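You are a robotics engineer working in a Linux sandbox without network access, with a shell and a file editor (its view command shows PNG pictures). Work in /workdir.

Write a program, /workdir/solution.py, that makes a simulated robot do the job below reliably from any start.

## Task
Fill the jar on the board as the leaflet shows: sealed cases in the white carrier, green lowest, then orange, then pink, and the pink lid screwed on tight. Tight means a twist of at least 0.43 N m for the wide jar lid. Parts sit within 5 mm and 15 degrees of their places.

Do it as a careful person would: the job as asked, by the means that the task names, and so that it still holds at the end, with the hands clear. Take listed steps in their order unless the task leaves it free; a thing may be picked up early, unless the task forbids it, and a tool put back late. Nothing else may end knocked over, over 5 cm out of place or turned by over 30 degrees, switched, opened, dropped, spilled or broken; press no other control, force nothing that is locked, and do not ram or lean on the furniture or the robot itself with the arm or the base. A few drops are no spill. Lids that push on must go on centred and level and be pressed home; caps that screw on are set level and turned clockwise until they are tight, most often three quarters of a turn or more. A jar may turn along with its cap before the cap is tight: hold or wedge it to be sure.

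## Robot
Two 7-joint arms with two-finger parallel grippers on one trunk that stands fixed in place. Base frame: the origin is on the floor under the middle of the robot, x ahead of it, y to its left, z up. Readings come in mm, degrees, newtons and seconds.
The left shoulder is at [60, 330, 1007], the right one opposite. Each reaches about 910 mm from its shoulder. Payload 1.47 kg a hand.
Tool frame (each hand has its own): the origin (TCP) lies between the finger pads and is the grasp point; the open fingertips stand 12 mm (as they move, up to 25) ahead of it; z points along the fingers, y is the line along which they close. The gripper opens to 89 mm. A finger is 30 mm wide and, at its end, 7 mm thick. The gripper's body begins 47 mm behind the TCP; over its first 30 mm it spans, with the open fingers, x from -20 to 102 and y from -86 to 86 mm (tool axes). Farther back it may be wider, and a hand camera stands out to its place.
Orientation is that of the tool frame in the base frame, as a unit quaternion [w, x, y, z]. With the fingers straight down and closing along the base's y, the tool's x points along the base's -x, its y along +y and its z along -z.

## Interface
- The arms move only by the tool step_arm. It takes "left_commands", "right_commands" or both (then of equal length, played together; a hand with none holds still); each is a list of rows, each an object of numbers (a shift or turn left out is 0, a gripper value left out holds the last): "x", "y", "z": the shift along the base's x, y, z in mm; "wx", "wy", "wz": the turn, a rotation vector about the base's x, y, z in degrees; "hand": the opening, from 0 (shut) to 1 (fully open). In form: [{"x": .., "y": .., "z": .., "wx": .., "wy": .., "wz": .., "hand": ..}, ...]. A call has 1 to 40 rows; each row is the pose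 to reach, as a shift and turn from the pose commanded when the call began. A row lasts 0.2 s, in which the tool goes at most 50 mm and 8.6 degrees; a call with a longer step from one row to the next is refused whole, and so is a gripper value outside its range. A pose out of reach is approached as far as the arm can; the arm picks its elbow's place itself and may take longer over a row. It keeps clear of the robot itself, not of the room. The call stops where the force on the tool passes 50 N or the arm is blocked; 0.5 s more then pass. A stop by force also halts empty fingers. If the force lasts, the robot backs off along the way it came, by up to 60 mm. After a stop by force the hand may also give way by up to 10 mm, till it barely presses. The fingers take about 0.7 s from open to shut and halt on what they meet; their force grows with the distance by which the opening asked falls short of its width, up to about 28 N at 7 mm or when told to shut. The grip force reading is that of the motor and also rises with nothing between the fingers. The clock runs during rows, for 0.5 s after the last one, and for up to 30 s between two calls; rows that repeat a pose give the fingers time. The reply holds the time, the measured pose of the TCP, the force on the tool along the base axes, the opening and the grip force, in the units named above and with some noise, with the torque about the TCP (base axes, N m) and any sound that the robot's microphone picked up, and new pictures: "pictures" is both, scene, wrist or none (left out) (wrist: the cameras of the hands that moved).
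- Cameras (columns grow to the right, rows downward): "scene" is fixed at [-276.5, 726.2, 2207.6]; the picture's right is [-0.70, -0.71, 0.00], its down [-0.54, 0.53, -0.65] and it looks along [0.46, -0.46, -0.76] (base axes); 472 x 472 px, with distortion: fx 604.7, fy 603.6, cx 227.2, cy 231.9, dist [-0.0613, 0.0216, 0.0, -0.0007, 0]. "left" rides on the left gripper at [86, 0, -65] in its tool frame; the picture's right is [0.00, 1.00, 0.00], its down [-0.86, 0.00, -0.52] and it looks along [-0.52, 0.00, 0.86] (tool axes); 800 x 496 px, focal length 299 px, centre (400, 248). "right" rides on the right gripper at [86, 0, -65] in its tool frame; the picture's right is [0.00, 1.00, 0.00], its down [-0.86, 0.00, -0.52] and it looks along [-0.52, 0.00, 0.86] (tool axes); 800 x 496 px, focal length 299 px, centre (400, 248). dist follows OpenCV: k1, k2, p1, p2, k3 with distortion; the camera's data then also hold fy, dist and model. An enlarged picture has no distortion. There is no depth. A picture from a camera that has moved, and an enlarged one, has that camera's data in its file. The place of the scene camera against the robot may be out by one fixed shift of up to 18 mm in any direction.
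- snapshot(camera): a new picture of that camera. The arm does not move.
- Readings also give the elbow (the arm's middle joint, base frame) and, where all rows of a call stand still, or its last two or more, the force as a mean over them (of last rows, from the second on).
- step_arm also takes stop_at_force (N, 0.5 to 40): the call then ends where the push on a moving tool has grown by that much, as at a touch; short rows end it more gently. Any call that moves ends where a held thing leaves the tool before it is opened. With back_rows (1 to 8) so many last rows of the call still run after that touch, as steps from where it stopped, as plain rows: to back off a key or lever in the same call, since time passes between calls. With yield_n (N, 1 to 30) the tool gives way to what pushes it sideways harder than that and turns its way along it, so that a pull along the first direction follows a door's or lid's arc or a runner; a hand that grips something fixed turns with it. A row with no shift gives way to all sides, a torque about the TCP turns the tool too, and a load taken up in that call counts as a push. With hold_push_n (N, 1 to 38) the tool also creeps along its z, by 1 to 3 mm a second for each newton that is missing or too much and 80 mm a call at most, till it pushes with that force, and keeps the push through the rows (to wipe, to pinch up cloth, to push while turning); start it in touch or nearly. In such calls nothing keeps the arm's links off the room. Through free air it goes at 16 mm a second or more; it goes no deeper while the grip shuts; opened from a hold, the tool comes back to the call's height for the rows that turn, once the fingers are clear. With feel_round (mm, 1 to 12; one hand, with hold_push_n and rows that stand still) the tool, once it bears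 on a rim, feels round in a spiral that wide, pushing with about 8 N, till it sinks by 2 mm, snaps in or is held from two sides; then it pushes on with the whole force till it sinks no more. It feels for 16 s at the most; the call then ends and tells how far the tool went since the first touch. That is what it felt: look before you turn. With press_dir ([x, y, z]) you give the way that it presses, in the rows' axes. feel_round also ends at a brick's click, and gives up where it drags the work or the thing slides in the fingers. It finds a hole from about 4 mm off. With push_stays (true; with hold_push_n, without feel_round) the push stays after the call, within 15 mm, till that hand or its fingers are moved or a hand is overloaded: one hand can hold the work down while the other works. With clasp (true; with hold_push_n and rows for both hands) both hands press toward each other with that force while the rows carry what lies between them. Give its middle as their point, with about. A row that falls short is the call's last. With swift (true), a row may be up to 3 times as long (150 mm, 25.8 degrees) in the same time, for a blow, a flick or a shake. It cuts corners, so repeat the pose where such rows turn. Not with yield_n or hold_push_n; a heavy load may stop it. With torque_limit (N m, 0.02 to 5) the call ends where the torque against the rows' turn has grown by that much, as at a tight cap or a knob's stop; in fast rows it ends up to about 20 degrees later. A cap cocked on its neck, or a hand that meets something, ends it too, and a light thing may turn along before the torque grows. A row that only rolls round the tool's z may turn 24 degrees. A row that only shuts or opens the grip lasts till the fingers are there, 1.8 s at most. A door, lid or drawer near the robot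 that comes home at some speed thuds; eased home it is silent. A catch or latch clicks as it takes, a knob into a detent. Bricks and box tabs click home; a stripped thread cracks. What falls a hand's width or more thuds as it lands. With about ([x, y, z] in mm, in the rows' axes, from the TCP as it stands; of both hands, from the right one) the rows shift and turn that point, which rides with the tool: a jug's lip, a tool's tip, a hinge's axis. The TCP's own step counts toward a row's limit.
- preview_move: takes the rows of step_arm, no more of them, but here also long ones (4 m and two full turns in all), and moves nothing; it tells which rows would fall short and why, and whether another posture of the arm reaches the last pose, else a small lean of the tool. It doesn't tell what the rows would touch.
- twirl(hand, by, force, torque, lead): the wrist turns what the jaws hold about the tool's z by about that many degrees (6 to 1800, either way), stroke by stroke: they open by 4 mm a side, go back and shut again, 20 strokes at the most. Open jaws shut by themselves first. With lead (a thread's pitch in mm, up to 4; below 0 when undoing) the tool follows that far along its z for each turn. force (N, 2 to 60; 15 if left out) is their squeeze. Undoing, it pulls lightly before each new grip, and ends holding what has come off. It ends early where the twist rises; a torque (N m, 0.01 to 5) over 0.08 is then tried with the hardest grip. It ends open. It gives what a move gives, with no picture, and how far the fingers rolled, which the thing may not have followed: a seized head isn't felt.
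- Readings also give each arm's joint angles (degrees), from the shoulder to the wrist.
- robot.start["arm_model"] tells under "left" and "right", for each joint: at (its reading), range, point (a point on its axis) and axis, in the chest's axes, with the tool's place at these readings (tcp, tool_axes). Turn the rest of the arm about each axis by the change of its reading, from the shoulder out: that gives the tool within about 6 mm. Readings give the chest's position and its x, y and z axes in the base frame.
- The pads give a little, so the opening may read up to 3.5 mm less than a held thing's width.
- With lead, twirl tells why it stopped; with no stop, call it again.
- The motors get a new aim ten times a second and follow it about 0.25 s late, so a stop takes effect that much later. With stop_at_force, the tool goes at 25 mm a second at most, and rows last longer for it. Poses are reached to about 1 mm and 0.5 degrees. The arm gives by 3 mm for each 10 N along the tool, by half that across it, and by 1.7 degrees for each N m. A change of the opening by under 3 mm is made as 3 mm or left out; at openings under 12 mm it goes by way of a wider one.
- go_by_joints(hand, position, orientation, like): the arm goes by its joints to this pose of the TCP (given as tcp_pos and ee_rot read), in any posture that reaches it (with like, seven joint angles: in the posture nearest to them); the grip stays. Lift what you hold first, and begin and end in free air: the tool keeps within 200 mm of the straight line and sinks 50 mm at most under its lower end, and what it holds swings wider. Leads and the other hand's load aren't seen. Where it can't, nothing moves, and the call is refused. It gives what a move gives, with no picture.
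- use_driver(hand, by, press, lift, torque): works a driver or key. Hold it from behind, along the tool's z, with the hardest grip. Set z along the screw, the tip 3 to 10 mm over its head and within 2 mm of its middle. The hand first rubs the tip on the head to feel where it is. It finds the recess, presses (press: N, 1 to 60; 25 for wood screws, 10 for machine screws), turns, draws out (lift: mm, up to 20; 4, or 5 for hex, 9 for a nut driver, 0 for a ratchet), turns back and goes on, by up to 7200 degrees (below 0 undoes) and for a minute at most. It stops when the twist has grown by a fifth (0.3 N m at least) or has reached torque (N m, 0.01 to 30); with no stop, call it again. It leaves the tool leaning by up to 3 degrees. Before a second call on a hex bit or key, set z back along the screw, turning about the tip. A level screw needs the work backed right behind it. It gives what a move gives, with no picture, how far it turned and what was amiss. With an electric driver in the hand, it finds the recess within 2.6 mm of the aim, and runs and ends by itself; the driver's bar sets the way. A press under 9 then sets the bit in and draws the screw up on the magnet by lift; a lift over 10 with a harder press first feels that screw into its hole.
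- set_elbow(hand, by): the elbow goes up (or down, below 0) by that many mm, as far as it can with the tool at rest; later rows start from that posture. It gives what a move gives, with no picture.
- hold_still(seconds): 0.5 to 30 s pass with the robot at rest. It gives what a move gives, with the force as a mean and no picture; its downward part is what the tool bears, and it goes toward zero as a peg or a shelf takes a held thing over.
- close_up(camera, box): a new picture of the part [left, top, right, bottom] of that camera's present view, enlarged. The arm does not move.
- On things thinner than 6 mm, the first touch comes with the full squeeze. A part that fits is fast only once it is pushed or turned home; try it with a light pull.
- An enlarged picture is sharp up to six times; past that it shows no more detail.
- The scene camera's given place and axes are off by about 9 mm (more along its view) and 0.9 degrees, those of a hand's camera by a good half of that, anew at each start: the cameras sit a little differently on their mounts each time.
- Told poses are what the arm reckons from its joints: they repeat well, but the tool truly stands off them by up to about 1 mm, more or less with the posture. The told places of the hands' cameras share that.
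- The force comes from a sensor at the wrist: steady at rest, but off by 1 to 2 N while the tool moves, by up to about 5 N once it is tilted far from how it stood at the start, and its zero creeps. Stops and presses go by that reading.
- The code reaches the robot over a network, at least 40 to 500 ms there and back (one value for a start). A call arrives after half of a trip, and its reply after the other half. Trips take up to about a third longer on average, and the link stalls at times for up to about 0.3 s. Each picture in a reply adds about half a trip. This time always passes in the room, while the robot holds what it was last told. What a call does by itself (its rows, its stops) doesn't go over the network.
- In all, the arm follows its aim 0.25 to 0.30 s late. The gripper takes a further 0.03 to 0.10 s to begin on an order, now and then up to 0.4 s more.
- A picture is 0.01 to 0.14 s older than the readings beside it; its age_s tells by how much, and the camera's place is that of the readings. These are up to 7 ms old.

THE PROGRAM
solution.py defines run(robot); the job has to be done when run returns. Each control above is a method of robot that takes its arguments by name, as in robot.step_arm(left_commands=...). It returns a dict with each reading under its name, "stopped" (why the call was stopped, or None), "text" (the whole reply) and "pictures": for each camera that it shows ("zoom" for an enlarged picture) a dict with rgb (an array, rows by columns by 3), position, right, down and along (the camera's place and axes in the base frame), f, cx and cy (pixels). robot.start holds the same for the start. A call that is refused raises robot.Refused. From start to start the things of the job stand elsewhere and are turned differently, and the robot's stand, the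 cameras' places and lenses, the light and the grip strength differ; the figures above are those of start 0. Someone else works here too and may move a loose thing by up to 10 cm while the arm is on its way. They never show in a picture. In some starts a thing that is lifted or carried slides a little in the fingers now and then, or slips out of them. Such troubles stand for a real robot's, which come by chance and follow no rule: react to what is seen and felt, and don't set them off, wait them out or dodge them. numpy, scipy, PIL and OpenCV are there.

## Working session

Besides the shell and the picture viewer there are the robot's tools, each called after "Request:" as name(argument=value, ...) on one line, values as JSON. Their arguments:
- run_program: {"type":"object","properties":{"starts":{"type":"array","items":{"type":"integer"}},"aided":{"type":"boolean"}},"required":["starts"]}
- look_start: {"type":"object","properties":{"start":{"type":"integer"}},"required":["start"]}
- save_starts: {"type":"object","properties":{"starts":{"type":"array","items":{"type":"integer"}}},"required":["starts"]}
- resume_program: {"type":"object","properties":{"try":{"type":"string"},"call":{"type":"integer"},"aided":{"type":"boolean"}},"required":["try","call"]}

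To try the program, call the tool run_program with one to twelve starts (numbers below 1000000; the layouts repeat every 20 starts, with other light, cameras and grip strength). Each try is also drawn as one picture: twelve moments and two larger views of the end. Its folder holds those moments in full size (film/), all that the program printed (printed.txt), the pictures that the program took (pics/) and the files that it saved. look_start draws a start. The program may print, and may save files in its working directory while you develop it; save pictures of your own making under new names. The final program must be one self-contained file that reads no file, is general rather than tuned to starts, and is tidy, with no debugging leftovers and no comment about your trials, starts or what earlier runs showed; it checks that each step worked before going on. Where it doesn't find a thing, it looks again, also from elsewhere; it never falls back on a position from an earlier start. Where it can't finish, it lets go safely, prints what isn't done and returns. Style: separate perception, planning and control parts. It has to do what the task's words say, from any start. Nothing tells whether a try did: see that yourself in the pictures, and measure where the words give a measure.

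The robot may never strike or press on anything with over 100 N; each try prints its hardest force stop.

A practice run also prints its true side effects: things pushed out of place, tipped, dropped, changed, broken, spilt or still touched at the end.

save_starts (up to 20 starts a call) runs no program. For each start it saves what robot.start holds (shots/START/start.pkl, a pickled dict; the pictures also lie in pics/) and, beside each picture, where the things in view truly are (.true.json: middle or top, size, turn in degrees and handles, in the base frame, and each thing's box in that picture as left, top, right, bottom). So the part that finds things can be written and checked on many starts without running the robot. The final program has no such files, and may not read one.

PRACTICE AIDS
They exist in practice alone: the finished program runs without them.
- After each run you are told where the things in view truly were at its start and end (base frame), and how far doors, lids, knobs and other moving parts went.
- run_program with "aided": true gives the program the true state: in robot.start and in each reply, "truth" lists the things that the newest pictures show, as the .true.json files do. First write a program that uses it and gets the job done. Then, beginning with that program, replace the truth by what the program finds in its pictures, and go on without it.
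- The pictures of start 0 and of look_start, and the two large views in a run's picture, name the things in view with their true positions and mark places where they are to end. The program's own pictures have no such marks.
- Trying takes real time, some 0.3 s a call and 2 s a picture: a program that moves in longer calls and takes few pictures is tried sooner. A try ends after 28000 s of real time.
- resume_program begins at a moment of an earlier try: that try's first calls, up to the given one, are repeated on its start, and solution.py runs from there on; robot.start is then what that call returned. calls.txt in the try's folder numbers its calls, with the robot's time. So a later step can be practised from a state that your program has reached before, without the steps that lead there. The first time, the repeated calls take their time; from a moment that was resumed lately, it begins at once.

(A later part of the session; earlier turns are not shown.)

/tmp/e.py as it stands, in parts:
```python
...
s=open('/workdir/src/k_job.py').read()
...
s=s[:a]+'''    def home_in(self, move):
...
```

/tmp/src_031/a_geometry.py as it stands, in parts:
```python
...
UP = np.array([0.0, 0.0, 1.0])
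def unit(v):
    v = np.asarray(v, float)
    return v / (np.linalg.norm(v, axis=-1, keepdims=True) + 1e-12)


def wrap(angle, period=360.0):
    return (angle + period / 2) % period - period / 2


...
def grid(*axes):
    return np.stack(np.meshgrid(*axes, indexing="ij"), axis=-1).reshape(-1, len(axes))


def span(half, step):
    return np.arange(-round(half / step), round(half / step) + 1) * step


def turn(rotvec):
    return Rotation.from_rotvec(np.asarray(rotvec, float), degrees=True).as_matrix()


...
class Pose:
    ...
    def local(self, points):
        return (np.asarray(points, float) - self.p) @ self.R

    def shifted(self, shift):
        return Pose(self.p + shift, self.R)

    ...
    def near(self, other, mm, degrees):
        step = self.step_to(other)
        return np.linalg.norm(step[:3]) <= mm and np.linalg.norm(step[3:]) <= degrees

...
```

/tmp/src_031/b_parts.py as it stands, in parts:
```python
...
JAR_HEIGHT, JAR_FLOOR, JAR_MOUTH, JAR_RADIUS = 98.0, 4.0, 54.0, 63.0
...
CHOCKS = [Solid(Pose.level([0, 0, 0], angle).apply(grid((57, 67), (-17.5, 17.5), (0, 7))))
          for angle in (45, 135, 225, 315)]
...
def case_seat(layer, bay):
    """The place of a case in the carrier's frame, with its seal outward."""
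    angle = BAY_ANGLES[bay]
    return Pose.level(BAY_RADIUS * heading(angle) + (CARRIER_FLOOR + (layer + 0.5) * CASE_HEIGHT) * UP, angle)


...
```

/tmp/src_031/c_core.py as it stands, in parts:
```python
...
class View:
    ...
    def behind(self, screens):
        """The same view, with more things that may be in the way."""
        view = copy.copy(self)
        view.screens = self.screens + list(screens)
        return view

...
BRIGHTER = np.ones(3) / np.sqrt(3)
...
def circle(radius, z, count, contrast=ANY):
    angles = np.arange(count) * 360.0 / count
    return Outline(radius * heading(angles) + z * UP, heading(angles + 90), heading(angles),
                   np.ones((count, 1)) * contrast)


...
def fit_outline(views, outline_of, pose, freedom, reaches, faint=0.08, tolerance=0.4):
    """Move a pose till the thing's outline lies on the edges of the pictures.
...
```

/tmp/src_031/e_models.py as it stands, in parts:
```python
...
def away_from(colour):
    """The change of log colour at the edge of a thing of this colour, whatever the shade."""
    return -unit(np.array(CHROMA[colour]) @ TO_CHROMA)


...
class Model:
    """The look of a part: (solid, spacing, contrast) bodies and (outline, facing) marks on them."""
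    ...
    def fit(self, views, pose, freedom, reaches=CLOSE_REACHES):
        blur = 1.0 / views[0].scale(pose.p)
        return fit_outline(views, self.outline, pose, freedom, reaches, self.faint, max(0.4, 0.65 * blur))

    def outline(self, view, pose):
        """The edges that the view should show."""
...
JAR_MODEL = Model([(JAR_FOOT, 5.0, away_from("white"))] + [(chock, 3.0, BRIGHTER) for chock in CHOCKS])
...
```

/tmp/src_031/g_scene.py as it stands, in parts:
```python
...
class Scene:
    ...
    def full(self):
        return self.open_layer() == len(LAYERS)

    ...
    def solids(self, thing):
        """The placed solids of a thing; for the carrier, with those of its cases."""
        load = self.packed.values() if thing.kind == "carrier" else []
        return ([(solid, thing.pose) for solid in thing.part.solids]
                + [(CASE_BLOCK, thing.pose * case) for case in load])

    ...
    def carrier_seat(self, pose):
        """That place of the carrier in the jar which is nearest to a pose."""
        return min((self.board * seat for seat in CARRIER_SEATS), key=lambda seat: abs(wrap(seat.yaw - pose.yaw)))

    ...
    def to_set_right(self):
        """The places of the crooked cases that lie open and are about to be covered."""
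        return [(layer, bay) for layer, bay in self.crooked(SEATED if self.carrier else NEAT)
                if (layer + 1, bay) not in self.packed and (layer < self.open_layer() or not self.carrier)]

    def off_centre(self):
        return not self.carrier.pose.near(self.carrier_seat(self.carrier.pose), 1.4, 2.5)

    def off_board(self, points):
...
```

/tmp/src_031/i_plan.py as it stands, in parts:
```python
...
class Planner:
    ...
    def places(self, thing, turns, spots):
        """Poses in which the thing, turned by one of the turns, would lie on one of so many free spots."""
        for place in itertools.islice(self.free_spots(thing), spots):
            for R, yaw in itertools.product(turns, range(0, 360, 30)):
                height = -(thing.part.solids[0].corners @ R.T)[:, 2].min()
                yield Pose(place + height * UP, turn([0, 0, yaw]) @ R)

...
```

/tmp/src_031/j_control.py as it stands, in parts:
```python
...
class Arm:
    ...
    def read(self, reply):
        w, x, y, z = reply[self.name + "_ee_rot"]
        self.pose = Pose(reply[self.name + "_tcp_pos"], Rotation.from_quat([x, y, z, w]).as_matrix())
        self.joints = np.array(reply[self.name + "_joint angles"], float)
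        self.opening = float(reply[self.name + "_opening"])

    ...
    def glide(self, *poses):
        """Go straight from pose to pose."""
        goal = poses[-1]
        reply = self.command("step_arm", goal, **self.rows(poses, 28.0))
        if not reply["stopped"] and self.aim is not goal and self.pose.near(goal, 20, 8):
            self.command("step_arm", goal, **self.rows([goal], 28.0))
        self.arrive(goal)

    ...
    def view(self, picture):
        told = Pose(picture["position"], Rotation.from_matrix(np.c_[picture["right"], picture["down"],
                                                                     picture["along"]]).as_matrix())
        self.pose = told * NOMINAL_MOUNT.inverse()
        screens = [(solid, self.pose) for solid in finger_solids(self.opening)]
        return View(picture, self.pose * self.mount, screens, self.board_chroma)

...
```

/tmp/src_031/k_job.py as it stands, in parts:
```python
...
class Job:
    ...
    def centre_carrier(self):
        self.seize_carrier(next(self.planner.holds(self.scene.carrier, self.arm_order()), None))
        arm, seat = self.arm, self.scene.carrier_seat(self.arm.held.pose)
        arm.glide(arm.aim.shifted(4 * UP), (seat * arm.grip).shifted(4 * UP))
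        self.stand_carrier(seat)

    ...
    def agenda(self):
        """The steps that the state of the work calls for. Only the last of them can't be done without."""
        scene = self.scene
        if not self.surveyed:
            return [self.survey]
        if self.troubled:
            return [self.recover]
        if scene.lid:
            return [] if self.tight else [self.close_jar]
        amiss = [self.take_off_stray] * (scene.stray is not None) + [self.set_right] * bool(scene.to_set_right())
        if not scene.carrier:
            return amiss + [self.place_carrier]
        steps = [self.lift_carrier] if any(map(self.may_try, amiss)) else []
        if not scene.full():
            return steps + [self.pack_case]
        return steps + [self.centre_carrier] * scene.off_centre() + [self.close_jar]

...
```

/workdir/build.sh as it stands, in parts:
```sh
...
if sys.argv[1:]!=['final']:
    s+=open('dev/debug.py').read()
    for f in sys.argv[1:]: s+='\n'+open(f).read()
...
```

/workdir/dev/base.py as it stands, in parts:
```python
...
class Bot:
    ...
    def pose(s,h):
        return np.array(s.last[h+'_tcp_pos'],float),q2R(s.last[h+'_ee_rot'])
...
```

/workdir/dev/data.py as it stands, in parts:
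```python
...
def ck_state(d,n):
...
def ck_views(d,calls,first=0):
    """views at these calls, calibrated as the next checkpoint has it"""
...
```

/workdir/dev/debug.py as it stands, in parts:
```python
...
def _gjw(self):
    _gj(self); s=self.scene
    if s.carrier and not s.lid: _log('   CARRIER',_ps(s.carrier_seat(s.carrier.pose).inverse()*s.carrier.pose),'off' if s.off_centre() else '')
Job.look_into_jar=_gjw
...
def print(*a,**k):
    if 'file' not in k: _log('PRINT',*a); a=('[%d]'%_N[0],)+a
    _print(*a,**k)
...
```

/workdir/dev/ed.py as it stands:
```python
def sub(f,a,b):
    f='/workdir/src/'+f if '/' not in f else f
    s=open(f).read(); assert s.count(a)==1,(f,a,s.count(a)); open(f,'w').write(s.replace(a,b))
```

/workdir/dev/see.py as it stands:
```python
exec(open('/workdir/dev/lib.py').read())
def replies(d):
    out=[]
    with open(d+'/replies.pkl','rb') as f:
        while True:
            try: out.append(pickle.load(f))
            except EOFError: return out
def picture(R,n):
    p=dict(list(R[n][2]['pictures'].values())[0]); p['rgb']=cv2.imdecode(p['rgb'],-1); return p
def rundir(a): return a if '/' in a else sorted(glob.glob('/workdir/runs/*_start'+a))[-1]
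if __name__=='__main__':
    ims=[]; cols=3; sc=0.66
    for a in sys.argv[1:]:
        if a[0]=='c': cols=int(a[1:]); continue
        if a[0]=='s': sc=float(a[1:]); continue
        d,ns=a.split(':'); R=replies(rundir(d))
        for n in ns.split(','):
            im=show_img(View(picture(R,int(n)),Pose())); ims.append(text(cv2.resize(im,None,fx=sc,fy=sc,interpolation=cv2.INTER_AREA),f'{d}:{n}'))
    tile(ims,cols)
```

View /tmp/a.png

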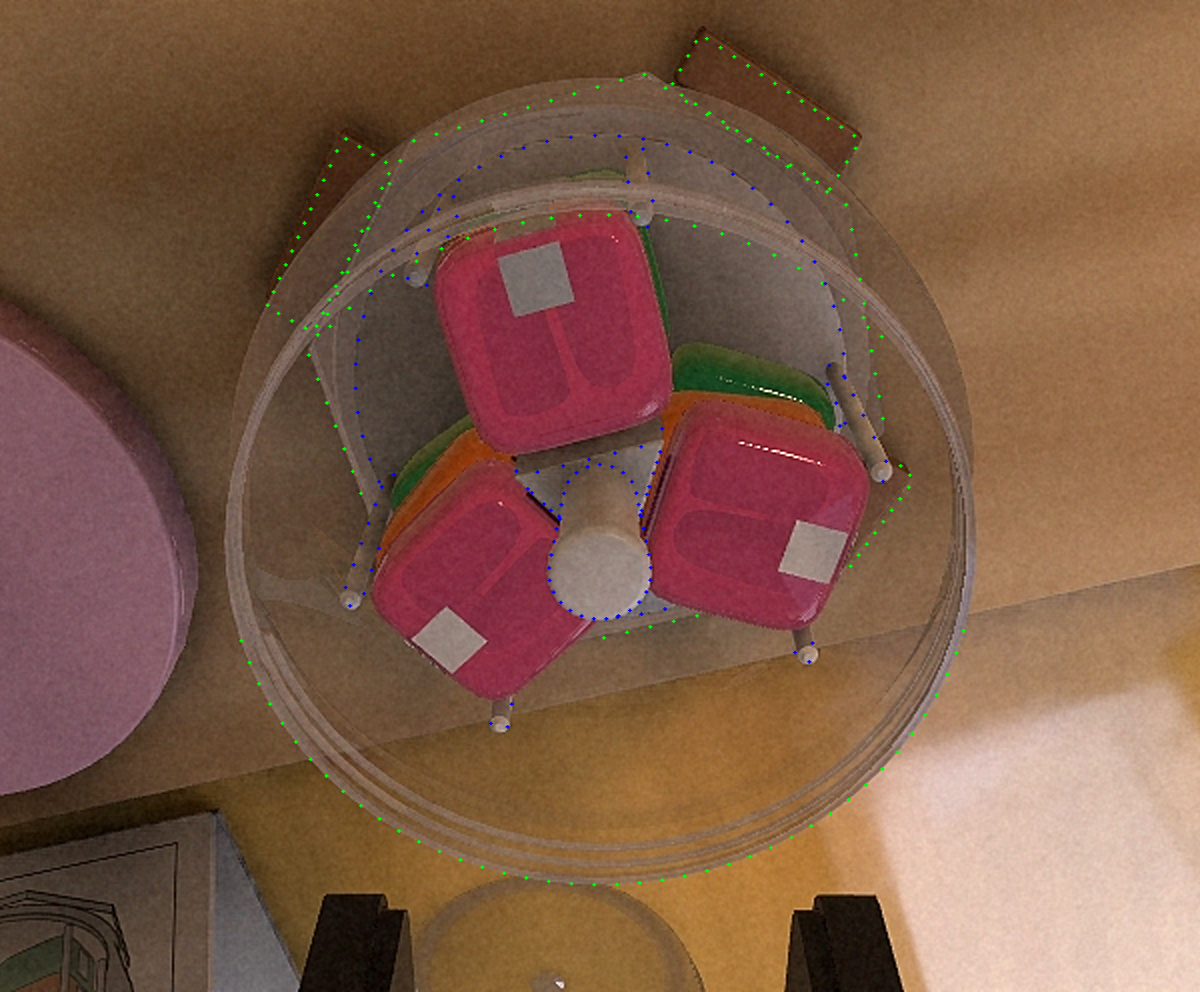

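```bash
cd /workdir; ls /tmp/*.txt /tmp/*.pkl /tmp/*.py 2>/dev/null | head -40; cat > /tmp/t031.txt <<'E'
672 488 10 62; 504 -13 778; 501 33 778; 462 7 778; 501 33 796; 502 -13 796; 462 7 796; 502 34 813; 504 -13 813; 463 10 813
673 537 -41 -63; 553 -18 778; 509 -39 778; 548 -18 796; 551 -63 796; 509 -38 796; 551 -17 813; 509 -39 813; 549 -66 813
674 436 60 -61; 408 62 778; 451 84 778; 448 37 778; 449 35 796; 410 59 796; 450 84 796; 449 36 813; 409 62 813; 450 83 813
675 639 9 -59; 653 32 778; 652 -16 778; 609 9 778; 613 9 796; 654 33 796; 653 -15 796; 652 32 813; 653 -16 813; 612 7 813
676 437 -40 61; 450 -63 778; 451 -15 778; 411 -43 778; 409 -41 796; 450 -63 796; 410 -43 813
677 487 59 62; 501 36 778; 501 83 778; 461 58 778; 500 81 796; 503 38 796; 457 57 796; 458 57 813; 501 34 813; 499 83 813
678 489 60 -178; 504 36 778; 504 82 778; 459 59 778; 503 38 796; 503 85 796; 460 59 796; 505 37 813; 503 85 813; 464 60 813
679 436 -89 179; 449 -114 778; 409 -89 778; 451 -67 778; 447 -112 796; 408 -87 796; 449 -66 796; 449 -65 813; 448 -113 813; 408 -87 813
680 638 10 179; 612 11 778; 652 35 778; 610 10 796; 654 35 796; 654 35 813; 613 12 813; 653 -14 813
681 588 -42 59; 603 -18 778; 562 -41 778; 601 -67 778; 602 -68 796; 563 -44 796; 605 -20 796; 603 -18 813; 601 -66 813; 563 -43 813
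682 439 -40 60; 453 -66 778; 411 -40 778; 453 -18 778; 454 -18 796; 452 -65 796; 412 -42 796; 452 -65 813; 414 -41 813; 454 -18 813
683 488 59 62; 501 82 778; 460 56 778; 502 36 778; 500 84 796; 460 59 796; 500 35 796; 462 60 813; 503 35 813; 501 82 813
E
cat > dev/play.py <<'E'
exec(open('/workdir/dev/data.py').read())
CH=Model([(c,3.0,BRIGHTER) for c in CHOCKS])
def jar_only(view,pose):
    eye = unit(pose.local(view.camera.p)[:2])
    outer = circle(JAR_MOUTH + 2, JAR_HEIGHT, 90, away_from("white")); inner = circle(JAR_MOUTH, JAR_HEIGHT, 90, -away_from("white"))
    rim = outer[outer.outward[:, :2] @ eye < -0.1] + inner[inner.outward[:, :2] @ eye > 0.7]
    return Model(JAR_MODEL.bodies[:1], [(rim, UP)]).outline(view.behind((c,pose) for c in CHOCKS), pose)
rows=[]
for l in open(sys.argv[2]):
    a=[np.array(x.split(),float) for x in l.split(';')]; st=int(a[0][0]); d='/workdir/runs/%s_start%d'%(sys.argv[1],st)
    L=open(d+'/log.txt').read().split('\n'); n=[int(x[1:4]) for x in L if '===== close_jar' in x][0]
    (v,),_=ck_views(d,[n]); s,_,_=ck_state(d,n); vb=v.behind(s.solids(s.carrier))
    J=np.array([round((s.board.p[0]-437)/50)*50+437,round((s.board.p[1]-10)/50)*50+10])
    j=fit_outline([vb],jar_only,s.board,(3,3,0.3,0,0,3),[3,2,1.2,0.8],faint=0.03,tolerance=0.5)
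    c=CH.fit([vb],s.board,(3,3,0.1,0,0,1))
    dd=[]
    for t in a[1:]:
        k,p=min(s.packed.items(),key=lambda kv:np.linalg.norm((s.carrier.pose*kv[1]).p-t))
        dd.append((t-(s.carrier.pose.R@turn([0,0,wrap(a[0][3]-s.carrier.pose.yaw,120)]))@p.p)[:2]-J)
    fin=np.mean(dd+[a[0][1:3]-J],0)
    cj=(s.carrier.pose.p-j.pose.p)[:2]; jc=(j.pose.p-c.pose.p)[:2]; cb=(s.carrier.pose.p-s.board.p)[:2]
    print(st,'final',fin.round(1),'sd',np.std(dd,0).round(1),'car-board',cb.round(1),'car-jar',cj.round(1),'jar-chocks',jc.round(1),'sup %.2f %.2f'%(j.support,c.support),'jar yaw %.1f'%(j.pose.yaw-c.pose.yaw),'abs car',(s.carrier.pose.p[:2]-J).round(1),'cam',(v.camera.p-s.board.p)[:2].round(0))
    rows.append(np.r_[fin,cb,cj,jc,s.carrier.pose.p[:2]-J])
R=np.array(rows); f=R[:,:2]
for name,p in (('zero',0*f),('car-board',R[:,2:4]),('car-jar',R[:,4:6]),('car-chocks',R[:,4:6]+R[:,6:8]),('half',R[:,4:6]+R[:,6:8]/2),('abs',R[:,8:10])): print(name,'rms',np.sqrt(((f-p)**2).mean()).round(2),'mean',(f-p).mean(0).round(2))
E
python3 dev/play.py 031 /tmp/t031.txt
```

```text
/tmp/bays.py
/tmp/centre.pkl
/tmp/e.py
/tmp/e1.py
/tmp/e2.py
/tmp/ev.py
/tmp/g.py
/tmp/held.py
/tmp/jb.py
/tmp/m.py
/tmp/margin.pkl
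/tmp/mv.py
/tmp/o.txt
/tmp/o2.txt
/tmp/p1.txt
/tmp/p2.txt
/tmp/p308.py
/tmp/p404.py
/tmp/redrop.pkl
/tmp/seat.py
/tmp/stand.py
/tmp/t.py
/tmp/t1.py
/tmp/t2.py
/tmp/t3.py
/tmp/t4.py
/tmp/t5.py
/tmp/v.py
672 final [ 1.5 -0.9] sd [0.6 0.6] car-board [1.3 0.5] car-jar [1.3 0.5] jar-chocks [-0.6 -0.3] sup 0.56 0.33 jar yaw -0.1 abs car [3.4 1.3] cam [-85.  24.]
673 final [-0.3 -0.8] sd [0.3 0.4] car-board [-0.3 -0.5] car-jar [-0.4 -0.5] jar-chocks [0.  0.2] sup 0.60 0.44 jar yaw 0.7 abs car [-0.1 -1. ] cam [-85.  26.]
674 final [-0.8  0.2] sd [0.8 1.1] car-board [0.4 0.3] car-jar [0.3 0.3] jar-chocks [1.5 0.5] sup 0.63 0.39 jar yaw 0.5 abs car [-0.1  1.6] cam [-85.  22.]
675 final [ 2.4 -1.4] sd [0.6 0.5] car-board [ 0.6 -0.5] car-jar [ 0.7 -0.5] jar-chocks [-0.2  0.1] sup 0.59 0.43 jar yaw -0.1 abs car [ 1.7 -3. ] cam [-84.  -0.]
676 final [ 0.7 -1. ] sd [0.5 1.2] car-board [-0.2  0.5] car-jar [-0.2  0.5] jar-chocks [-0.2  0.7] sup 0.75 0.46 jar yaw 0.0 abs car [-0.7  1.3] cam [-46. -76.]
677 final [-0.1 -1.1] sd [0.6 0.5] car-board [ 0.1 -0.5] car-jar [ 0.2 -0.5] jar-chocks [ 0.3 -1.1] sup 0.65 0.42 jar yaw -0.3 abs car [-0.4 -2.8] cam [-95.  24.]
678 final [ 2.5 -0.2] sd [0.6 0.3] car-board [0.9 0. ] car-jar [0.9 0. ] jar-chocks [-0.6 -0.3] sup 0.57 0.38 jar yaw -0.1 abs car [ 3.4 -0.2] cam [-82.  19.]
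679 final [-1.1  0.8] sd [0.7 0.8] car-board [-0.3  0.1] car-jar [-0.2  0. ] jar-chocks [-0.9  0.4] sup 0.69 0.42 jar yaw -0.2 abs car [-1.   0.3] cam [-76.  44.]
680 final [ 2.2 -0.1] sd [0.9 0.3] car-board [0.1 0.3] car-jar [0.  0.3] jar-chocks [-0.5 -0.2] sup 0.52 0.37 jar yaw -0.0 abs car [2.  1.1] cam [-89.   6.]
681 final [ 1.6 -1.8] sd [1.1 0.6] car-board [ 0.6 -0.3] car-jar [ 0.9 -0.3] jar-chocks [-0.5 -0.1] sup 0.64 0.45 jar yaw -0.7 abs car [ 3.  -0.4] cam [-88.  22.]
682 final [ 2.4 -0.9] sd [0.7 0.6] car-board [1.  0.1] car-jar [1.  0.2] jar-chocks [0.7 0.3] sup 0.73 0.53 jar yaw -0.1 abs car [ 2.5 -0.3] cam [-53. -74.]
683 final [ 1.2 -0.8] sd [0.6 0.9] car-board [0.6 0.4] car-jar [0.5 0.5] jar-chocks [-0.2 -0.9] sup 0.70 0.57 jar yaw 0.0 abs car [-0.1 -1.9] cam [-50. -74.]
zero rms 1.32 mean [ 1.01 -0.67]
car-board rms 1.07 mean [ 0.62 -0.71]
car-jar rms 1.06 mean [ 0.58 -0.7 ]
car-chocks rms 1.29 mean [ 0.69 -0.66]
half rms 1.14 mean [ 0.64 -0.68]
abs rms 1.18 mean [-0.13 -0.33]
```

```bash
cd /workdir; python3 - <<'E'
exec(open('/workdir/dev/ed.py').read())
sub('g_scene.py','''    def off_centre(self):
        return not self.carrier.pose.near(self.carrier_seat(self.carrier.pose), 1.4, 2.5)
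''','''    def worst_miss(self, pose):
        """How far sideways of its place in the jar any case lies, if the carrier has this pose."""
        seat = self.carrier_seat(pose)
        return max(np.linalg.norm(((pose * case).p - (seat * case_seat(*place)).p)[:2])
                   for place, case in self.packed.items())

    def best_stand(self, pose):
        """That pose of the filled carrier, near this one, which brings its cases nearest to their places."""
        seat = self.carrier_seat(pose)
        return min(map(seat.shifted, grid(span(1.6, 0.2), span(1.6, 0.2), [0])), key=self.worst_miss)

    def off_centre(self):
        pose, best = self.carrier.pose, self.best_stand(self.carrier.pose)
        return not pose.near(best, 1.6, 2.5) or self.worst_miss(pose) > max(2.8, self.worst_miss(best) + 0.6)
''')
sub('k_job.py','''        arm, seat = self.arm, self.scene.carrier_seat(self.arm.held.pose)
        arm.glide(arm.aim.shifted(4 * UP), (seat * arm.grip).shifted(4 * UP))''','''        arm, seat = self.arm, self.scene.best_stand(self.arm.held.pose)
        arm.glide(arm.aim.shifted(4 * UP), (seat * arm.grip).shifted(4 * UP))''')
s=open('dev/debug.py').read()
s=s.replace("""'off' if s.off_centre() else '')""","""'worst %.1f best %.1f %s'%(s.worst_miss(s.carrier.pose),s.worst_miss(s.best_stand(s.carrier.pose)),'off'*int(s.off_centre())) if s.full() else '')""")
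open('dev/debug.py','w').write(s)
E
./build.sh; python3 - <<'E'
exec(open('/workdir/dev/data.py').read())
import time
for st in range(672,684):
    d='/workdir/runs/031_start%d'%st
    L=open(d+'/log.txt').read().split('\n'); n=[int(x[1:4]) for x in L if '===== close_jar' in x][0]
    s,_,_=ck_state(d,n); t=time.time(); b=s.best_stand(s.carrier.pose)
    print(st,'worst %.1f best %.1f'%(s.worst_miss(s.carrier.pose),s.worst_miss(b)),(b.p-s.board.p)[:2].round(1),type(s.off_centre()),s.off_centre(),'%.2fs'%(time.time()-t))
E
cat src/a_geometry.py | sed -n 1,110p
```

```text
2473 lines
672 worst 3.5 best 2.2 [-0.4 -0.4] <class 'bool'> True 0.90s
673 worst 3.1 best 2.8 [ 0.6 -0.8] <class 'numpy.bool'> False 0.96s
674 worst 2.5 best 2.0 [-0.  -0.2] <class 'numpy.bool'> False 0.98s
675 worst 2.4 best 2.2 [ 0.8 -0.4] <class 'numpy.bool'> False 1.08s
676 worst 2.7 best 2.0 [ 0.4 -0.2] <class 'numpy.bool'> False 0.93s
677 worst 3.2 best 2.7 [-0.4  0.2] <class 'numpy.bool'> False 1.04s
678 worst 3.7 best 2.4 [-0.2  0.6] <class 'numpy.bool'> True 1.00s
679 worst 2.3 best 1.5 [0.6 0. ] <class 'numpy.bool'> False 1.05s
680 worst 2.6 best 2.5 [-0.   0.4] <class 'numpy.bool'> False 1.06s
681 worst 3.8 best 2.1 [-0.6  0.8] <class 'numpy.bool'> True 0.98s
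682 worst 2.5 best 1.4 [-0.2  0.6] <class 'numpy.bool'> False 1.00s
683 worst 1.8 best 1.8 [0.6 0.6] <class 'numpy.bool'> False 1.30s
"""Fill the jar as the leaflet shows: carrier in, green, orange and pink cases, lid on tight.

Lengths are in mm, angles in degrees, and places in the robot's base frame unless said otherwise.
The file has five parts: geometry, perception, planning, control and the job itself.
"""
import collections
import contextlib
import copy
import functools
import itertools
import re
from dataclasses import dataclass, field, replace

import cv2
import numpy as np
from scipy import ndimage
from scipy.spatial import ConvexHull
from scipy.spatial.transform import Rotation

# =====================================================================================
# Geometry
# =====================================================================================

UP = np.array([0.0, 0.0, 1.0])


def unit(v):
    v = np.asarray(v, float)
    return v / (np.linalg.norm(v, axis=-1, keepdims=True) + 1e-12)


def wrap(angle, period=360.0):
    return (angle + period / 2) % period - period / 2


def heading(angle):
    """Level unit vector(s) at the given angle(s) from x."""
    a = np.radians(angle)
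    return np.stack([np.cos(a), np.sin(a), np.zeros_like(a)], axis=-1)


def bearing(v):
    return float(np.degrees(np.arctan2(v[1], v[0])))


def grid(*axes):
    return np.stack(np.meshgrid(*axes, indexing="ij"), axis=-1).reshape(-1, len(axes))


def span(half, step):
    return np.arange(-round(half / step), round(half / step) + 1) * step


def turn(rotvec):
    return Rotation.from_rotvec(np.asarray(rotvec, float), degrees=True).as_matrix()


def rotvec(matrix):
    return Rotation.from_matrix(matrix).as_rotvec(degrees=True)


class Pose:
    """A rigid frame: origin `p` and axes as the columns of `R`."""

    def __init__(self, p=(0, 0, 0), R=None):
        self.p = np.array(p, float)
        self.R = np.eye(3) if R is None else np.array(R, float)

    @staticmethod
    def level(p, yaw=0.0):
        return Pose(p, turn([0, 0, yaw]))

    def __mul__(self, other):
        return Pose(self.apply(other.p), self.R @ other.R)

    def inverse(self):
        return Pose(-self.p @ self.R, self.R.T)

    def apply(self, points):
        return np.asarray(points, float) @ self.R.T + self.p

    def local(self, points):
        return (np.asarray(points, float) - self.p) @ self.R

    def shifted(self, shift):
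        return Pose(self.p + shift, self.R)

    def at_height(self, z):
        return Pose([self.p[0], self.p[1], z], self.R)

    def stepped(self, step):
        """This frame shifted by step[:3] and turned about its origin by step[3:]."""
        return Pose(self.p + step[:3], turn(step[3:6]) @ self.R)

    def step_to(self, other):
        return np.r_[other.p - self.p, rotvec(other.R @ self.R.T)]

    def way_to(self, other, count):
        """Evenly spaced frames on the straight way to another, which is the last of them."""
        step = self.step_to(other)
        return [self.stepped(step * (k + 1) / count) for k in range(count)]

    def near(self, other, mm, degrees):
        step = self.step_to(other)
        return np.linalg.norm(step[:3]) <= mm and np.linalg.norm(step[3:]) <= degrees

    def backed(self, distance):
        """This frame drawn back along its own z."""
        return self.shifted(-distance * self.R[:, 2])
```

```bash
cd /workdir; python3 - <<'E'
exec(open('/workdir/dev/ed.py').read())
sub('k_job.py','''        return steps + [self.centre_carrier] * scene.off_centre() + [self.close_jar]''','''        return steps + ([self.centre_carrier] if scene.off_centre() else []) + [self.close_jar]''')
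sub('k_job.py','''        amiss = [self.take_off_stray] * (scene.stray is not None) + [self.set_right] * bool(scene.to_set_right())
''','''        amiss = [self.take_off_stray] if scene.stray is not None else []
        amiss += [self.set_right] if scene.to_set_right() else []
''')
E
cat src/h_reach.py src/i_plan.py; awk 'length>120{print FILENAME": "FNR": "length}' src/*.py
```

```text
# =====================================================================================
# Planning: what an arm can reach
# =====================================================================================


class Chain:
    """The kinematics of one arm, with its elbow kept up."""

    SEED = np.array([30.0, 0, 0, 110, 0, 60, 0])
    SPARE = np.array([6.0, 6, 6, 6, 6, 6, 12])  # kept from the joints' limits

    def __init__(self, model, chest):
        self.at = np.array(model["at"], float)
        self.range = np.array(model["range"], float)
        self.points = chest.apply(model["point"])
        self.axes = unit(model["axis"]) @ chest.R.T
        self.tool = chest * Pose(model["tcp"], Rotation.from_matrix(np.transpose(model["tool_axes"])).as_matrix())
        self.shoulder = self.points[1]
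        self.stretch = np.linalg.norm(np.diff(self.points[[1, 3, 5]], axis=0), axis=1).sum() - 12
        self.wrist = self.tool.local(self.points[5])

    def forward(self, joints):
        """The tool's pose, and a point on each joint's axis and that axis."""
        frame, points, axes = Pose(), [], []
        for point, axis, R in zip(self.points, self.axes, turn(self.axes * (joints - self.at)[:, None])):
            points.append(frame.apply(point))
            axes.append(frame.R @ axis)
            frame = frame * Pose(point - R @ point, R)
        return frame * self.tool, np.array(points), np.array(axes)

    def between(self, start, end, steps):
        """The tool's poses between the steps of a straight way from one set of joint angles to another."""
        return [self.forward(joints)[0] for joints in np.linspace(start, end, steps + 1)[1:-1]]

    def at_ease(self, joints, wrist):
        """Whether the arm keeps off its limits and off the other arm's shoulder."""
        return (np.all((joints > self.range[:, 0] + self.SPARE) & (joints < self.range[:, 1] - self.SPARE))
                and np.linalg.norm(wrist - self.shoulder) < self.stretch
                and np.linalg.norm(wrist[:2] - self.shoulder[:2] * [1, -1]) > 245)

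    def solve(self, pose):
        """Joint angles that reach a pose with something to spare, or None."""
        shoulder = pose.local(self.shoulder)
        nearest = np.hypot(np.hypot(*shoulder[:2]) - np.hypot(*self.wrist[:2]), shoulder[2] - self.wrist[2])
        if nearest > self.stretch:
            return None
        joints = self.SEED.copy()
        for _ in range(30):
            tool, points, axes = self.forward(joints)
            step = tool.step_to(pose)
            error = np.r_[step[:3] / 300, np.radians(step[3:]), -np.radians(joints[2])]
            if np.abs(error).max() < 3e-4:
                joints[6] = wrap(joints[6])
                return joints if self.at_ease(joints, points[5]) else None
            jacobian = np.vstack([np.cross(axes, tool.p - points).T / 300, axes.T, np.eye(7)[2]])
            change = np.linalg.solve(jacobian.T @ jacobian + 1e-4 * np.eye(7), jacobian.T @ error)
            joints += np.degrees(change) * min(1.0, 0.4 / np.abs(change[:6]).max())
        return None

    def leaned_in(self, pose, pivot, most):
        """The pose, leaned about a pivot toward the shoulder no more than is needed to reach it, or None."""
        axis = unit(np.cross(UP, self.shoulder - pivot))
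        for lean in np.arange(0, most + 1, 2.0):
            R = turn(lean * axis)
            leaned = Pose(pivot + R @ (pose.p - pivot), R @ pose.R)
            if self.solve(leaned) is not None:
                return leaned
        return None
# =====================================================================================
# Planning: grips and moves
# =====================================================================================

SIDES = {"left": 1, "right": -1}
STAND_OFF = 30.0      # from where the fingers go straight at a thing
HOVER = 165.0         # height of the TCP over the board in travel
RELEASE = 76.0        # lowest height of the TCP over a bay: below it the fingers' links meet the jar's rim
GRIP_INSET = 4.0      # the fingers hold a case this far behind its middle, to pass the carrier's pins
PRESS_OPENING = 12.5  # of the fingers when their tips turn a case
DRAG_RADIUS = 92.0    # how far from the carrier's axis a stray case is drawn


def grip_at(part, tip, camera_side, pitch=0.0):
    """The tool in a part's frame: fingertips at `tip`, pitched about the line along which they close."""
    R = turn([0, 0, camera_side + 180]) @ DOWN @ turn([0, pitch, 0])
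    return Pose(tip, R).backed(fingertip(part.width))


def overhang(part, grip):
    """How far a held part reaches beyond the TCP."""
    return grip.local(part.wires)[:, 2].max()


def upright(tool):
    """The tool at the same place, with its fingers straight down."""
    return Pose(tool.p, Pose(R=tool.R @ DOWN).levelled().R @ DOWN)


def slant(tool):
    """The angle between the fingers and straight down."""
    return 180.0 - tool.tilt


# Grips with which a case can go into a bay, best first, and those that only serve to lay it better.
BAY_GRIPS = [grip_at(CASE, [-GRIP_INSET, 0, CASE_HEIGHT / 2 - depth], side, pitch)
             for pitch in (0, 5, -5) for side in (0, 180) for depth in (10, 7)]
CASE_GRIPS = [grip_at(CASE, [0, 0, 0], side, pitch).backed(back)
              for back in (1, 4, 7) for side in range(0, 360, 90) for pitch in range(-180, 180, 15)]
CASE_SIDEWAYS = [turn(90 * heading(side)) for side in range(0, 360, 90)]
CASE_LAYS = [np.eye(3), DOWN] + CASE_SIDEWAYS
KNOB_GRIPS = {kind: [grip_at(PARTS[kind], height * UP, side) for side in range(0, 360, 15)]
              for kind, height in (("carrier", CARRIER_HEIGHT - 17), ("lid", LID_SKIRT + 7))}
# Ways to pinch a case in a tight place: the turn that brings the pinched faces to y, and their flat stretch.
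SIDE_FACE, BROAD_FACE = grid(span(10, 2), [0], span(6, 2)), grid(span(13, 2), [0], span(13, 2))
PINCHES = [(replace(CASE, width=width, opening=width + 4.5), turn(R), face)
           for width, R, face in ((CASE_WIDTH, (0, 0, 0), SIDE_FACE), (CASE_WIDTH, (0, 0, 90), SIDE_FACE),
                                  (CASE_HEIGHT, (90, 0, 0), BROAD_FACE))]


@dataclass
class Move:
    """An arm takes a thing with a grip and brings it to a pose."""
    arm: str
    thing: Thing
    grip: Pose
    goal: Pose
    bay: int = None


@dataclass
class Stroke:
    """An arm comes down from a hover, sets its fingertips on a case at the start and pushes it to the end."""
    arm: str
    opening: float
    hover: Pose
    start: Pose
    end: Pose


@functools.lru_cache(maxsize=None)
def hand_wires(opening):
    return np.concatenate([solid.wires() for solid in finger_solids(opening)] + [solid.wires(10) for solid in HAND_BODY])


def pinches(case, obstacles, margin):
    """Grips on any part of a case with which the fingers miss the obstacle points, each with its merit."""
    shifts = span(22, 1.0)[:, None]
    for (part, flip, face), side, pitch in itertools.product(PINCHES, (0, 180), range(0, 360, 10)):
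        R = turn([0, 0, side]) @ turn([0, pitch, 0])
        frame = case.pose * Pose(R=flip @ R)
        if slant(frame) > 60:
            continue
        x, y, z = frame.local(obstacles).T
        depth = np.full(len(shifts), 4.0 - fingertip(part.opening))
        for low, high in (solid.bounds for solid in finger_solids(part.opening)[:2]):
            beside = (np.abs(y) > low[1] - margin) & (np.abs(y) < high[1] + margin)
            ahead = np.where(np.abs(x[beside] - shifts) < high[0] + margin, z[beside], np.inf)
            depth = np.minimum(depth, ahead.min(1, initial=np.inf) - high[2] - margin)
        x, _, z = (face @ R).T
        area = 4.0 * ((np.abs(x - shifts) < 14) & (z < depth[:, None] + fingertip(part.opening) - 1.5)).sum(1)
        best = np.argmax(np.minimum(area, 160) - np.abs(shifts[:, 0]))
        if area[best] >= 24:
            grip = Pose(flip @ R @ [shifts[best, 0], 0, depth[best]], flip @ R)
            yield min(area[best], 100) + 20 * margin - 0.5 * slant(frame), replace(case, part=part), grip


class Planner:
    def __init__(self, scene, chains):
        self.scene, self.chains = scene, chains
        self.failed = []  # (arm, pose of the tool) that could not be reached in spite of the plan
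        self.columns = [(spindle([(65, -400), (65, 60)], 12), Pose(chain.shoulder)) for chain in chains.values()]

    def clear(self, tools, points, margin, but=None):
        """Whether points that ride with the tool keep clear of everything in all these poses."""
        obstacles = [(solid, self.scene.board) for solid in [TABLE, BOARD_SLAB, JAR_BODY] + CHOCKS + FITTINGS]
        things = [thing for thing in self.scene.loose + [self.scene.lid] if thing and thing is not but]
        obstacles += self.columns + [pair for thing in things for pair in self.scene.solids(thing)]
        cloud = np.concatenate([tool.apply(points) for tool in tools])
        return not any(solid.holds(where.local(cloud), margin).any() for solid, where in obstacles)

    def travel_height(self, hang):
        """The height of the TCP at which what hangs this far below it passes over the jar."""
        return self.scene.board.p[2] + max(HOVER, JAR_HEIGHT + 18 + hang)

    def raised(self, arm, tool, hang=0.0, most_lean=14):
        """The tool at the height of travel, or None."""
        tool = tool.at_height(self.travel_height(hang))
        return self.chains[arm].leaned_in(tool, tool.backed(-hang).p, most_lean)

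    def hover(self, arm, part, grip, pose, most_lean=14):
        """The upright tool over a part's pose, high enough to carry the part over the jar, or None."""
        tips = (pose * grip).backed(-fingertip(part.width))
        return self.raised(arm, upright(tips), overhang(part, grip), most_lean)

    def reaches(self, arm, tool, hover):
        """Whether the arm reaches both poses without unwinding its wrist between them."""
        if hover is None:
            return False
        low, high = self.chains[arm].solve(tool), self.chains[arm].solve(hover)
        return low is not None and abs(low[6] - high[6]) < 90

    @contextlib.contextmanager
    def trying(self, arm, tool):
        """If what is done within fails, this pose of the tool is shunned from then on."""
        try:
            yield
        except Exception:
            self.failed.append((arm, tool))
            raise

    def has_failed(self, arm, tool):
        return any(name == arm and tool.near(other, 30, 20) for name, other in self.failed)

    def has_room(self, thing, tool, margin):
        """Whether the open fingers can go straight at a thing till the tool has this pose."""
        return self.clear(tool.backed(STAND_OFF).way_to(tool, 3), hand_wires(thing.part.opening), margin, but=thing)

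    def can_take(self, arm, thing, grip, pose, margin=2.5):
        """Whether the arm can take the thing from this pose with this grip, or leave it there."""
        tool = pose * grip
        if slant(tool) > 62 or self.has_failed(arm, tool) or not self.has_room(thing, tool, margin):
            return False
        hover = self.hover(arm, thing.part, grip, pose)
        points = np.r_[hand_wires(thing.part.opening), grip.local(thing.part.wires)]
        return (self.reaches(arm, tool, hover)
                and self.clear([hover] + hover.way_to(tool.backed(STAND_OFF), 5)[:-1], points, margin, but=thing))

    def over_mouth(self, arm, part, grip, seat):
        """The tool when the part is just above the jar's rim, straight over its seat."""
        bottom = self.scene.board.p[2] + JAR_HEIGHT + 5
        above = seat.at_height(bottom - part.wires[:, 2].min())
        return self.chains[arm].leaned_in(above * grip, above.at_height(bottom).p, 6) or above * grip

    def in_bay(self, grip, seat):
        """The tool when it lets a case go: at its seat, or as near as the jar's mouth allows."""
        tool = seat.shifted(0.7 * UP) * grip
        return tool.at_height(max(tool.p[2], self.scene.board.p[2] + RELEASE))

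    def can_fill(self, arm, grip, seat):
        return self.reaches(arm, self.in_bay(grip, seat), self.hover(arm, CASE, grip, seat, 10))

    def suits_bay(self, grip):
        """Whether a case that is held like this can go in without the fingers meeting the carrier."""
        tip = grip.backed(-fingertip(CASE_WIDTH)).p
        return slant(grip) < 8 and abs(tip[0] + GRIP_INSET + 0.5) < 3 and tip[2] < CASE_HEIGHT / 2 - 3.5

    def packing(self, cases, poses, bays, arms, layer):
        """A move that takes one of the cases from its pose straight into one of the bays, or None."""
        fills = functools.lru_cache(None)(lambda arm, grip, bay: self.can_fill(arm, grip, self.scene.seat(layer, bay)))
        for grips, margin in ((BAY_GRIPS[:4], 5.0), (BAY_GRIPS, 2.5)):
            for arm, grip, (case, pose) in itertools.product(arms, grips, zip(cases, poses)):
                open_bays = [bay for bay in bays if fills(arm, grip, bay)]
                if open_bays and self.can_take(arm, case, grip, pose, margin):
                    return Move(arm, case, grip, self.scene.seat(layer, open_bays[0]), open_bays[0])
        return None

    def free_spots(self, thing):
        """Places on the board with room round them for the thing, those in front of the jar first."""
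        room = thing.part.footprint + 12
        spots = grid(np.arange(BOARD_X[0] + room, BOARD_X[1] - room, 20), span(BOARD_Y[1] - room - 10, 20), [0])
        disc = grid(span(room, 6), span(room, 6), [6])
        disc = disc[np.linalg.norm(disc[:, :2], axis=1) <= room]
        for spot in sorted(spots, key=lambda spot: np.linalg.norm(spot - [-140, 0, 0])):
            place = self.scene.board.apply(spot)
            if np.linalg.norm(spot) > JAR_RADIUS + 65 and self.clear([Pose(place)], disc, 3, but=thing):
                yield place

    def places(self, thing, turns, spots):
        """Poses in which the thing, turned by one of the turns, would lie on one of so many free spots."""
        for place in itertools.islice(self.free_spots(thing), spots):
            for R, yaw in itertools.product(turns, range(0, 360, 30)):
                height = -(thing.part.solids[0].corners @ R.T)[:, 2].min()
                yield Pose(place + height * UP, turn([0, 0, yaw]) @ R)

    def rests(self, arm, thing, grip, turns, spots=4):
        """Those of the places in which the arm can leave the thing."""
        return (pose for pose in self.places(thing, turns, spots) if self.can_take(arm, thing, grip, pose))

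    def laying(self, case, pose, turns, arms, good):
        """A move that takes a case from a pose and lays it, turned by one of the turns, in a good one; or None."""
        worst = {grip: max(slant(pose * grip), min(slant(Pose(R=R) * grip) for R in turns)) for grip in CASE_GRIPS}
        grips = sorted((grip for grip in CASE_GRIPS if worst[grip] < 62), key=lambda grip: round(worst[grip] / 10))
        moves = (Move(arm, case, grip, rest) for grip, arm in itertools.product(grips, arms)
                 if self.can_take(arm, case, grip, pose) for rest in self.rests(arm, case, grip, turns))
        return next((move for move in itertools.islice(moves, 40) if good(case, move.goal)), None)

    def case_move(self, cases, layer, arms):
        """A move that packs one of the cases or else lays one so that fewer moves are left to do it; or None."""
        bays = [bay for bay in BAYS if (layer, bay) not in self.scene.packed]

        def packing(case, pose):
            return self.packing([case], [pose], bays, arms, layer)

        def righting(case, pose):
            if pose.tilt > 125:
                return self.laying(case, pose, CASE_SIDEWAYS, arms, righting)
            return self.laying(case, pose, [np.eye(3)], arms, packing)

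        def moving(case, pose):
            return self.laying(case, pose, [max(CASE_LAYS, key=lambda R: R[2] @ pose.R[2])], arms, righting)

        if not any(self.can_fill(arm, grip, self.scene.seat(layer, bay))
                   for arm, grip, bay in itertools.product(arms, BAY_GRIPS, bays)):
            return None
        move = self.packing(cases, [case.pose for case in cases], bays, arms, layer)
        for way, case in itertools.product((righting, moving), cases):
            move = move or way(case, case.pose)
        return move

    def knob_grips(self, thing, arms):
        """Arms, grips on a thing's knob and leans allowed over the jar, the best first."""
        for most_lean, arm in itertools.product((0, 6), arms):
            homeward = unit((self.chains[arm].shoulder - thing.pose.p) * [1, 1, 0])
            for grip in sorted(KNOB_GRIPS[thing.kind], key=lambda grip: -(thing.pose * grip).R[:, 0] @ homeward):
                yield arm, grip, most_lean

    def knob_move(self, thing, goals, arms):
        """A move that brings the loose carrier or lid to one of the goals at the jar, or None."""
        for arm, grip, most_lean in self.knob_grips(thing, arms):
            if self.can_take(arm, thing, grip, thing.pose, 4.0):
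                for goal in sorted(goals, key=lambda goal: abs(wrap(goal.yaw - thing.pose.yaw))):
                    if self.reaches(arm, goal * grip, self.hover(arm, thing.part, grip, goal, most_lean)):
                        return Move(arm, thing, grip, goal)
        return None

    def holds(self, thing, arms):
        """Moves that take the carrier or the lid where it is at the jar, and leave it there."""
        for arm, grip, most_lean in self.knob_grips(thing, arms):
            tool, hover = thing.pose * grip, self.hover(arm, thing.part, grip, thing.pose, most_lean)
            if self.reaches(arm, tool, hover) and not self.has_failed(arm, tool):
                yield Move(arm, thing, grip, thing.pose)

    def lifting(self, focus, arms):
        """A move that stands the carrier on the board with room beside it toward a point of it, or None."""
        carrier, outward = self.scene.carrier, unit(focus * [1, 1, 0])
        holds = list(itertools.islice(self.holds(carrier, arms), 12))

        def merit(rest):
            beside = rest.apply(DRAG_RADIUS * outward + 25 * UP)
            return (self.scene.off_board(beside) < -30, rest.R @ outward @ unit(rest.p - self.scene.board.p) > -0.1,
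                    self.clear([Pose(beside)], CASE.wires, 14))

        for rest, move in itertools.product(sorted(self.places(carrier, [np.eye(3)], 8), key=merit, reverse=True), holds):
            if self.can_take(move.arm, carrier, move.grip, rest):
                return replace(move, goal=rest)
        return None

    def way_in(self, move):
        """The tool's poses on its way to a case on the carrier: over it, over the entry, at the entry, at the case."""
        tool, hover = move.thing.pose * move.grip, self.hover(move.arm, move.thing.part, move.grip, move.thing.pose)
        entry = tool.backed(3 * STAND_OFF)
        return hover and [hover, entry.at_height(max(entry.p[2], hover.p[2])), entry, tool]

    def can_unpack(self, move):
        """Whether the fingers get in to a case on the carrier, and out again with it."""
        way = self.way_in(move)
        if way is None or self.has_failed(move.arm, way[-1]):
            return False
        tools = [pose for a, b in zip(way, way[1:]) for pose in a.way_to(b, 10)]
        return (all(self.reaches(move.arm, pose, way[0]) for pose in way[1:])
                and self.clear(tools, move.grip.local(CASE.wires), -3.0)
                and self.clear(tools[:-4], hand_wires(move.thing.part.opening), 1.0)
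                and self.clear(tools[-4:], hand_wires(move.thing.part.opening), -0.5))

    def unpacking(self, case, carrier, arms):
        """A move that takes a case off the carrier, which stands on the board, and lays it down; or None."""
        floor = carrier.pose.apply(grid(span(90, 3), span(90, 3), [CARRIER_FLOOR]))
        points = np.concatenate([floor] + [at.apply(solid.wires(2.5)) for solid, at in self.scene.solids(carrier)])
        points = points[np.linalg.norm(points - case.pose.p, axis=1) < 65]
        options = [option for margin in (2.5, 1.5, 0.7, 0.0) for option in pinches(case, points, margin)]
        for (_, thing, grip), arm in itertools.product(sorted(options, key=lambda option: -option[0]), arms):
            if self.can_unpack(Move(arm, thing, grip, thing.pose)):
                turns = sorted(CASE_LAYS, key=lambda R: slant(Pose(R=R) * grip))[:2]
                for rest in self.rests(arm, thing, grip, turns):
                    return Move(arm, thing, grip, rest)
        return None

    def stroke(self, arms, opening, ends, margin, but=None):
        """The first stroke between a pair of the fingertips' poses that one of the arms can make, or None."""
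        for tips, arm in itertools.product(ends, arms):
            start, end = (tip.backed(fingertip(opening)) for tip in tips)
            if self.has_failed(arm, start) or not self.clear([start], hand_wires(opening), margin, but):
                continue
            hover = self.raised(arm, start, most_lean=0)
            if self.reaches(arm, start, hover) and self.reaches(arm, end, hover):
                tools = hover.way_to(start, 10) + start.way_to(end, 8) + end.backed(STAND_OFF).way_to(hover, 5)
                if self.clear(tools, hand_wires(opening), margin, but):
                    return Stroke(arm, opening, hover, start, end)
        return None

    def straightening(self, carrier, place, arms):
        """A stroke that brings a crooked case to its seat, or None."""
        seat, lying = case_seat(*place), self.scene.packed[place]
        error = wrap(lying.yaw - seat.yaw)
        start = carrier.pose * Pose.level(lying.at_height(seat.p[2]).p, seat.yaw + error / 2)
        end = carrier.pose * Pose.level(seat.p, seat.yaw - error / 2)
        tips = [Pose(CASE_HEIGHT / 2 * UP, turn([0, 0, side]) @ DOWN) for side in (180, 0)]
        return self.stroke(arms, PRESS_OPENING, [(start * tip, end * tip) for tip in tips], 3.0, but=carrier)

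    def dragging(self, case, carrier, arms):
        """A stroke that draws a case out between two bays of the carrier and onto the board, or None."""
        corners = case.pose.apply(CASE_BODY.corners)
        top = corners[corners[:, 2] > corners[:, 2].max() - 1.5].mean(0)
        side = bearing(case.pose.p - carrier.pose.p)
        gap = side - wrap(side - carrier.pose.yaw - 60, 120)
        shift = (carrier.pose.p + DRAG_RADIUS * heading(gap) - case.pose.p) * [1, 1, 0]
        aside = np.clip((carrier.pose.p - top) @ heading(gap + 90), -12, 12) * heading(gap + 90)
        tips = [Pose(top + out * heading(gap) + share * aside, turn([0, 0, gap + swivel]) @ DOWN)
                for out in (4, 8, 12) for share in (0.3, 1) for swivel in (180, 0, 90, 270)]
        ends = [(tip, tip.shifted(shift)) for tip in tips]
        return self.stroke(arms, 0, ends, 2.5) or self.stroke(arms, 0, ends, 0.5)

    def viewpoints(self, arm, point):
        """Poses of the tool from which its camera sees a point from four sides, in the order of the wrist's turn."""
        chain, poses = self.chains[arm], []
        for side in range(0, 360, 90):
            tool = Pose(point + 20 * heading(side), turn([0, 0, side + 180]) @ DOWN)
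            poses.append(self.raised(arm, tool, most_lean=20))
        return sorted(filter(None, poses), key=lambda pose: chain.solve(pose)[6])

    def route(self, arm, joints, goal, points):
        """Poses with their joint angles by which the arm gets to a goal through free air, or None."""
        chain = self.chains[arm]
        start, end = chain.forward(joints)[0], chain.solve(goal)
        if end is None:
            return None

        def free(a, b):
            return self.clear(chain.between(a, b, 24), points, 5.0)

        if free(joints, end):
            return [(goal, end)]
        for back, rise in ((60, 40), (120, 100), (200, 200)):
            middle = chain.solve(goal.shifted((start.p - goal.p) / 2 + [-back, 0, rise]))
            if middle is not None:
                for roll in ((joints[6] + end[6]) / 2, joints[6], end[6]):
                    via = np.r_[middle[:6], roll]
                    if free(joints, via) and free(via, end):
                        return [(chain.forward(via)[0], via), (goal, end)]
        return None
src/c_core.py: 17: 124
src/i_plan.py: 73: 121
src/i_plan.py: 274: 122
src/k_job.py: 194: 122
```

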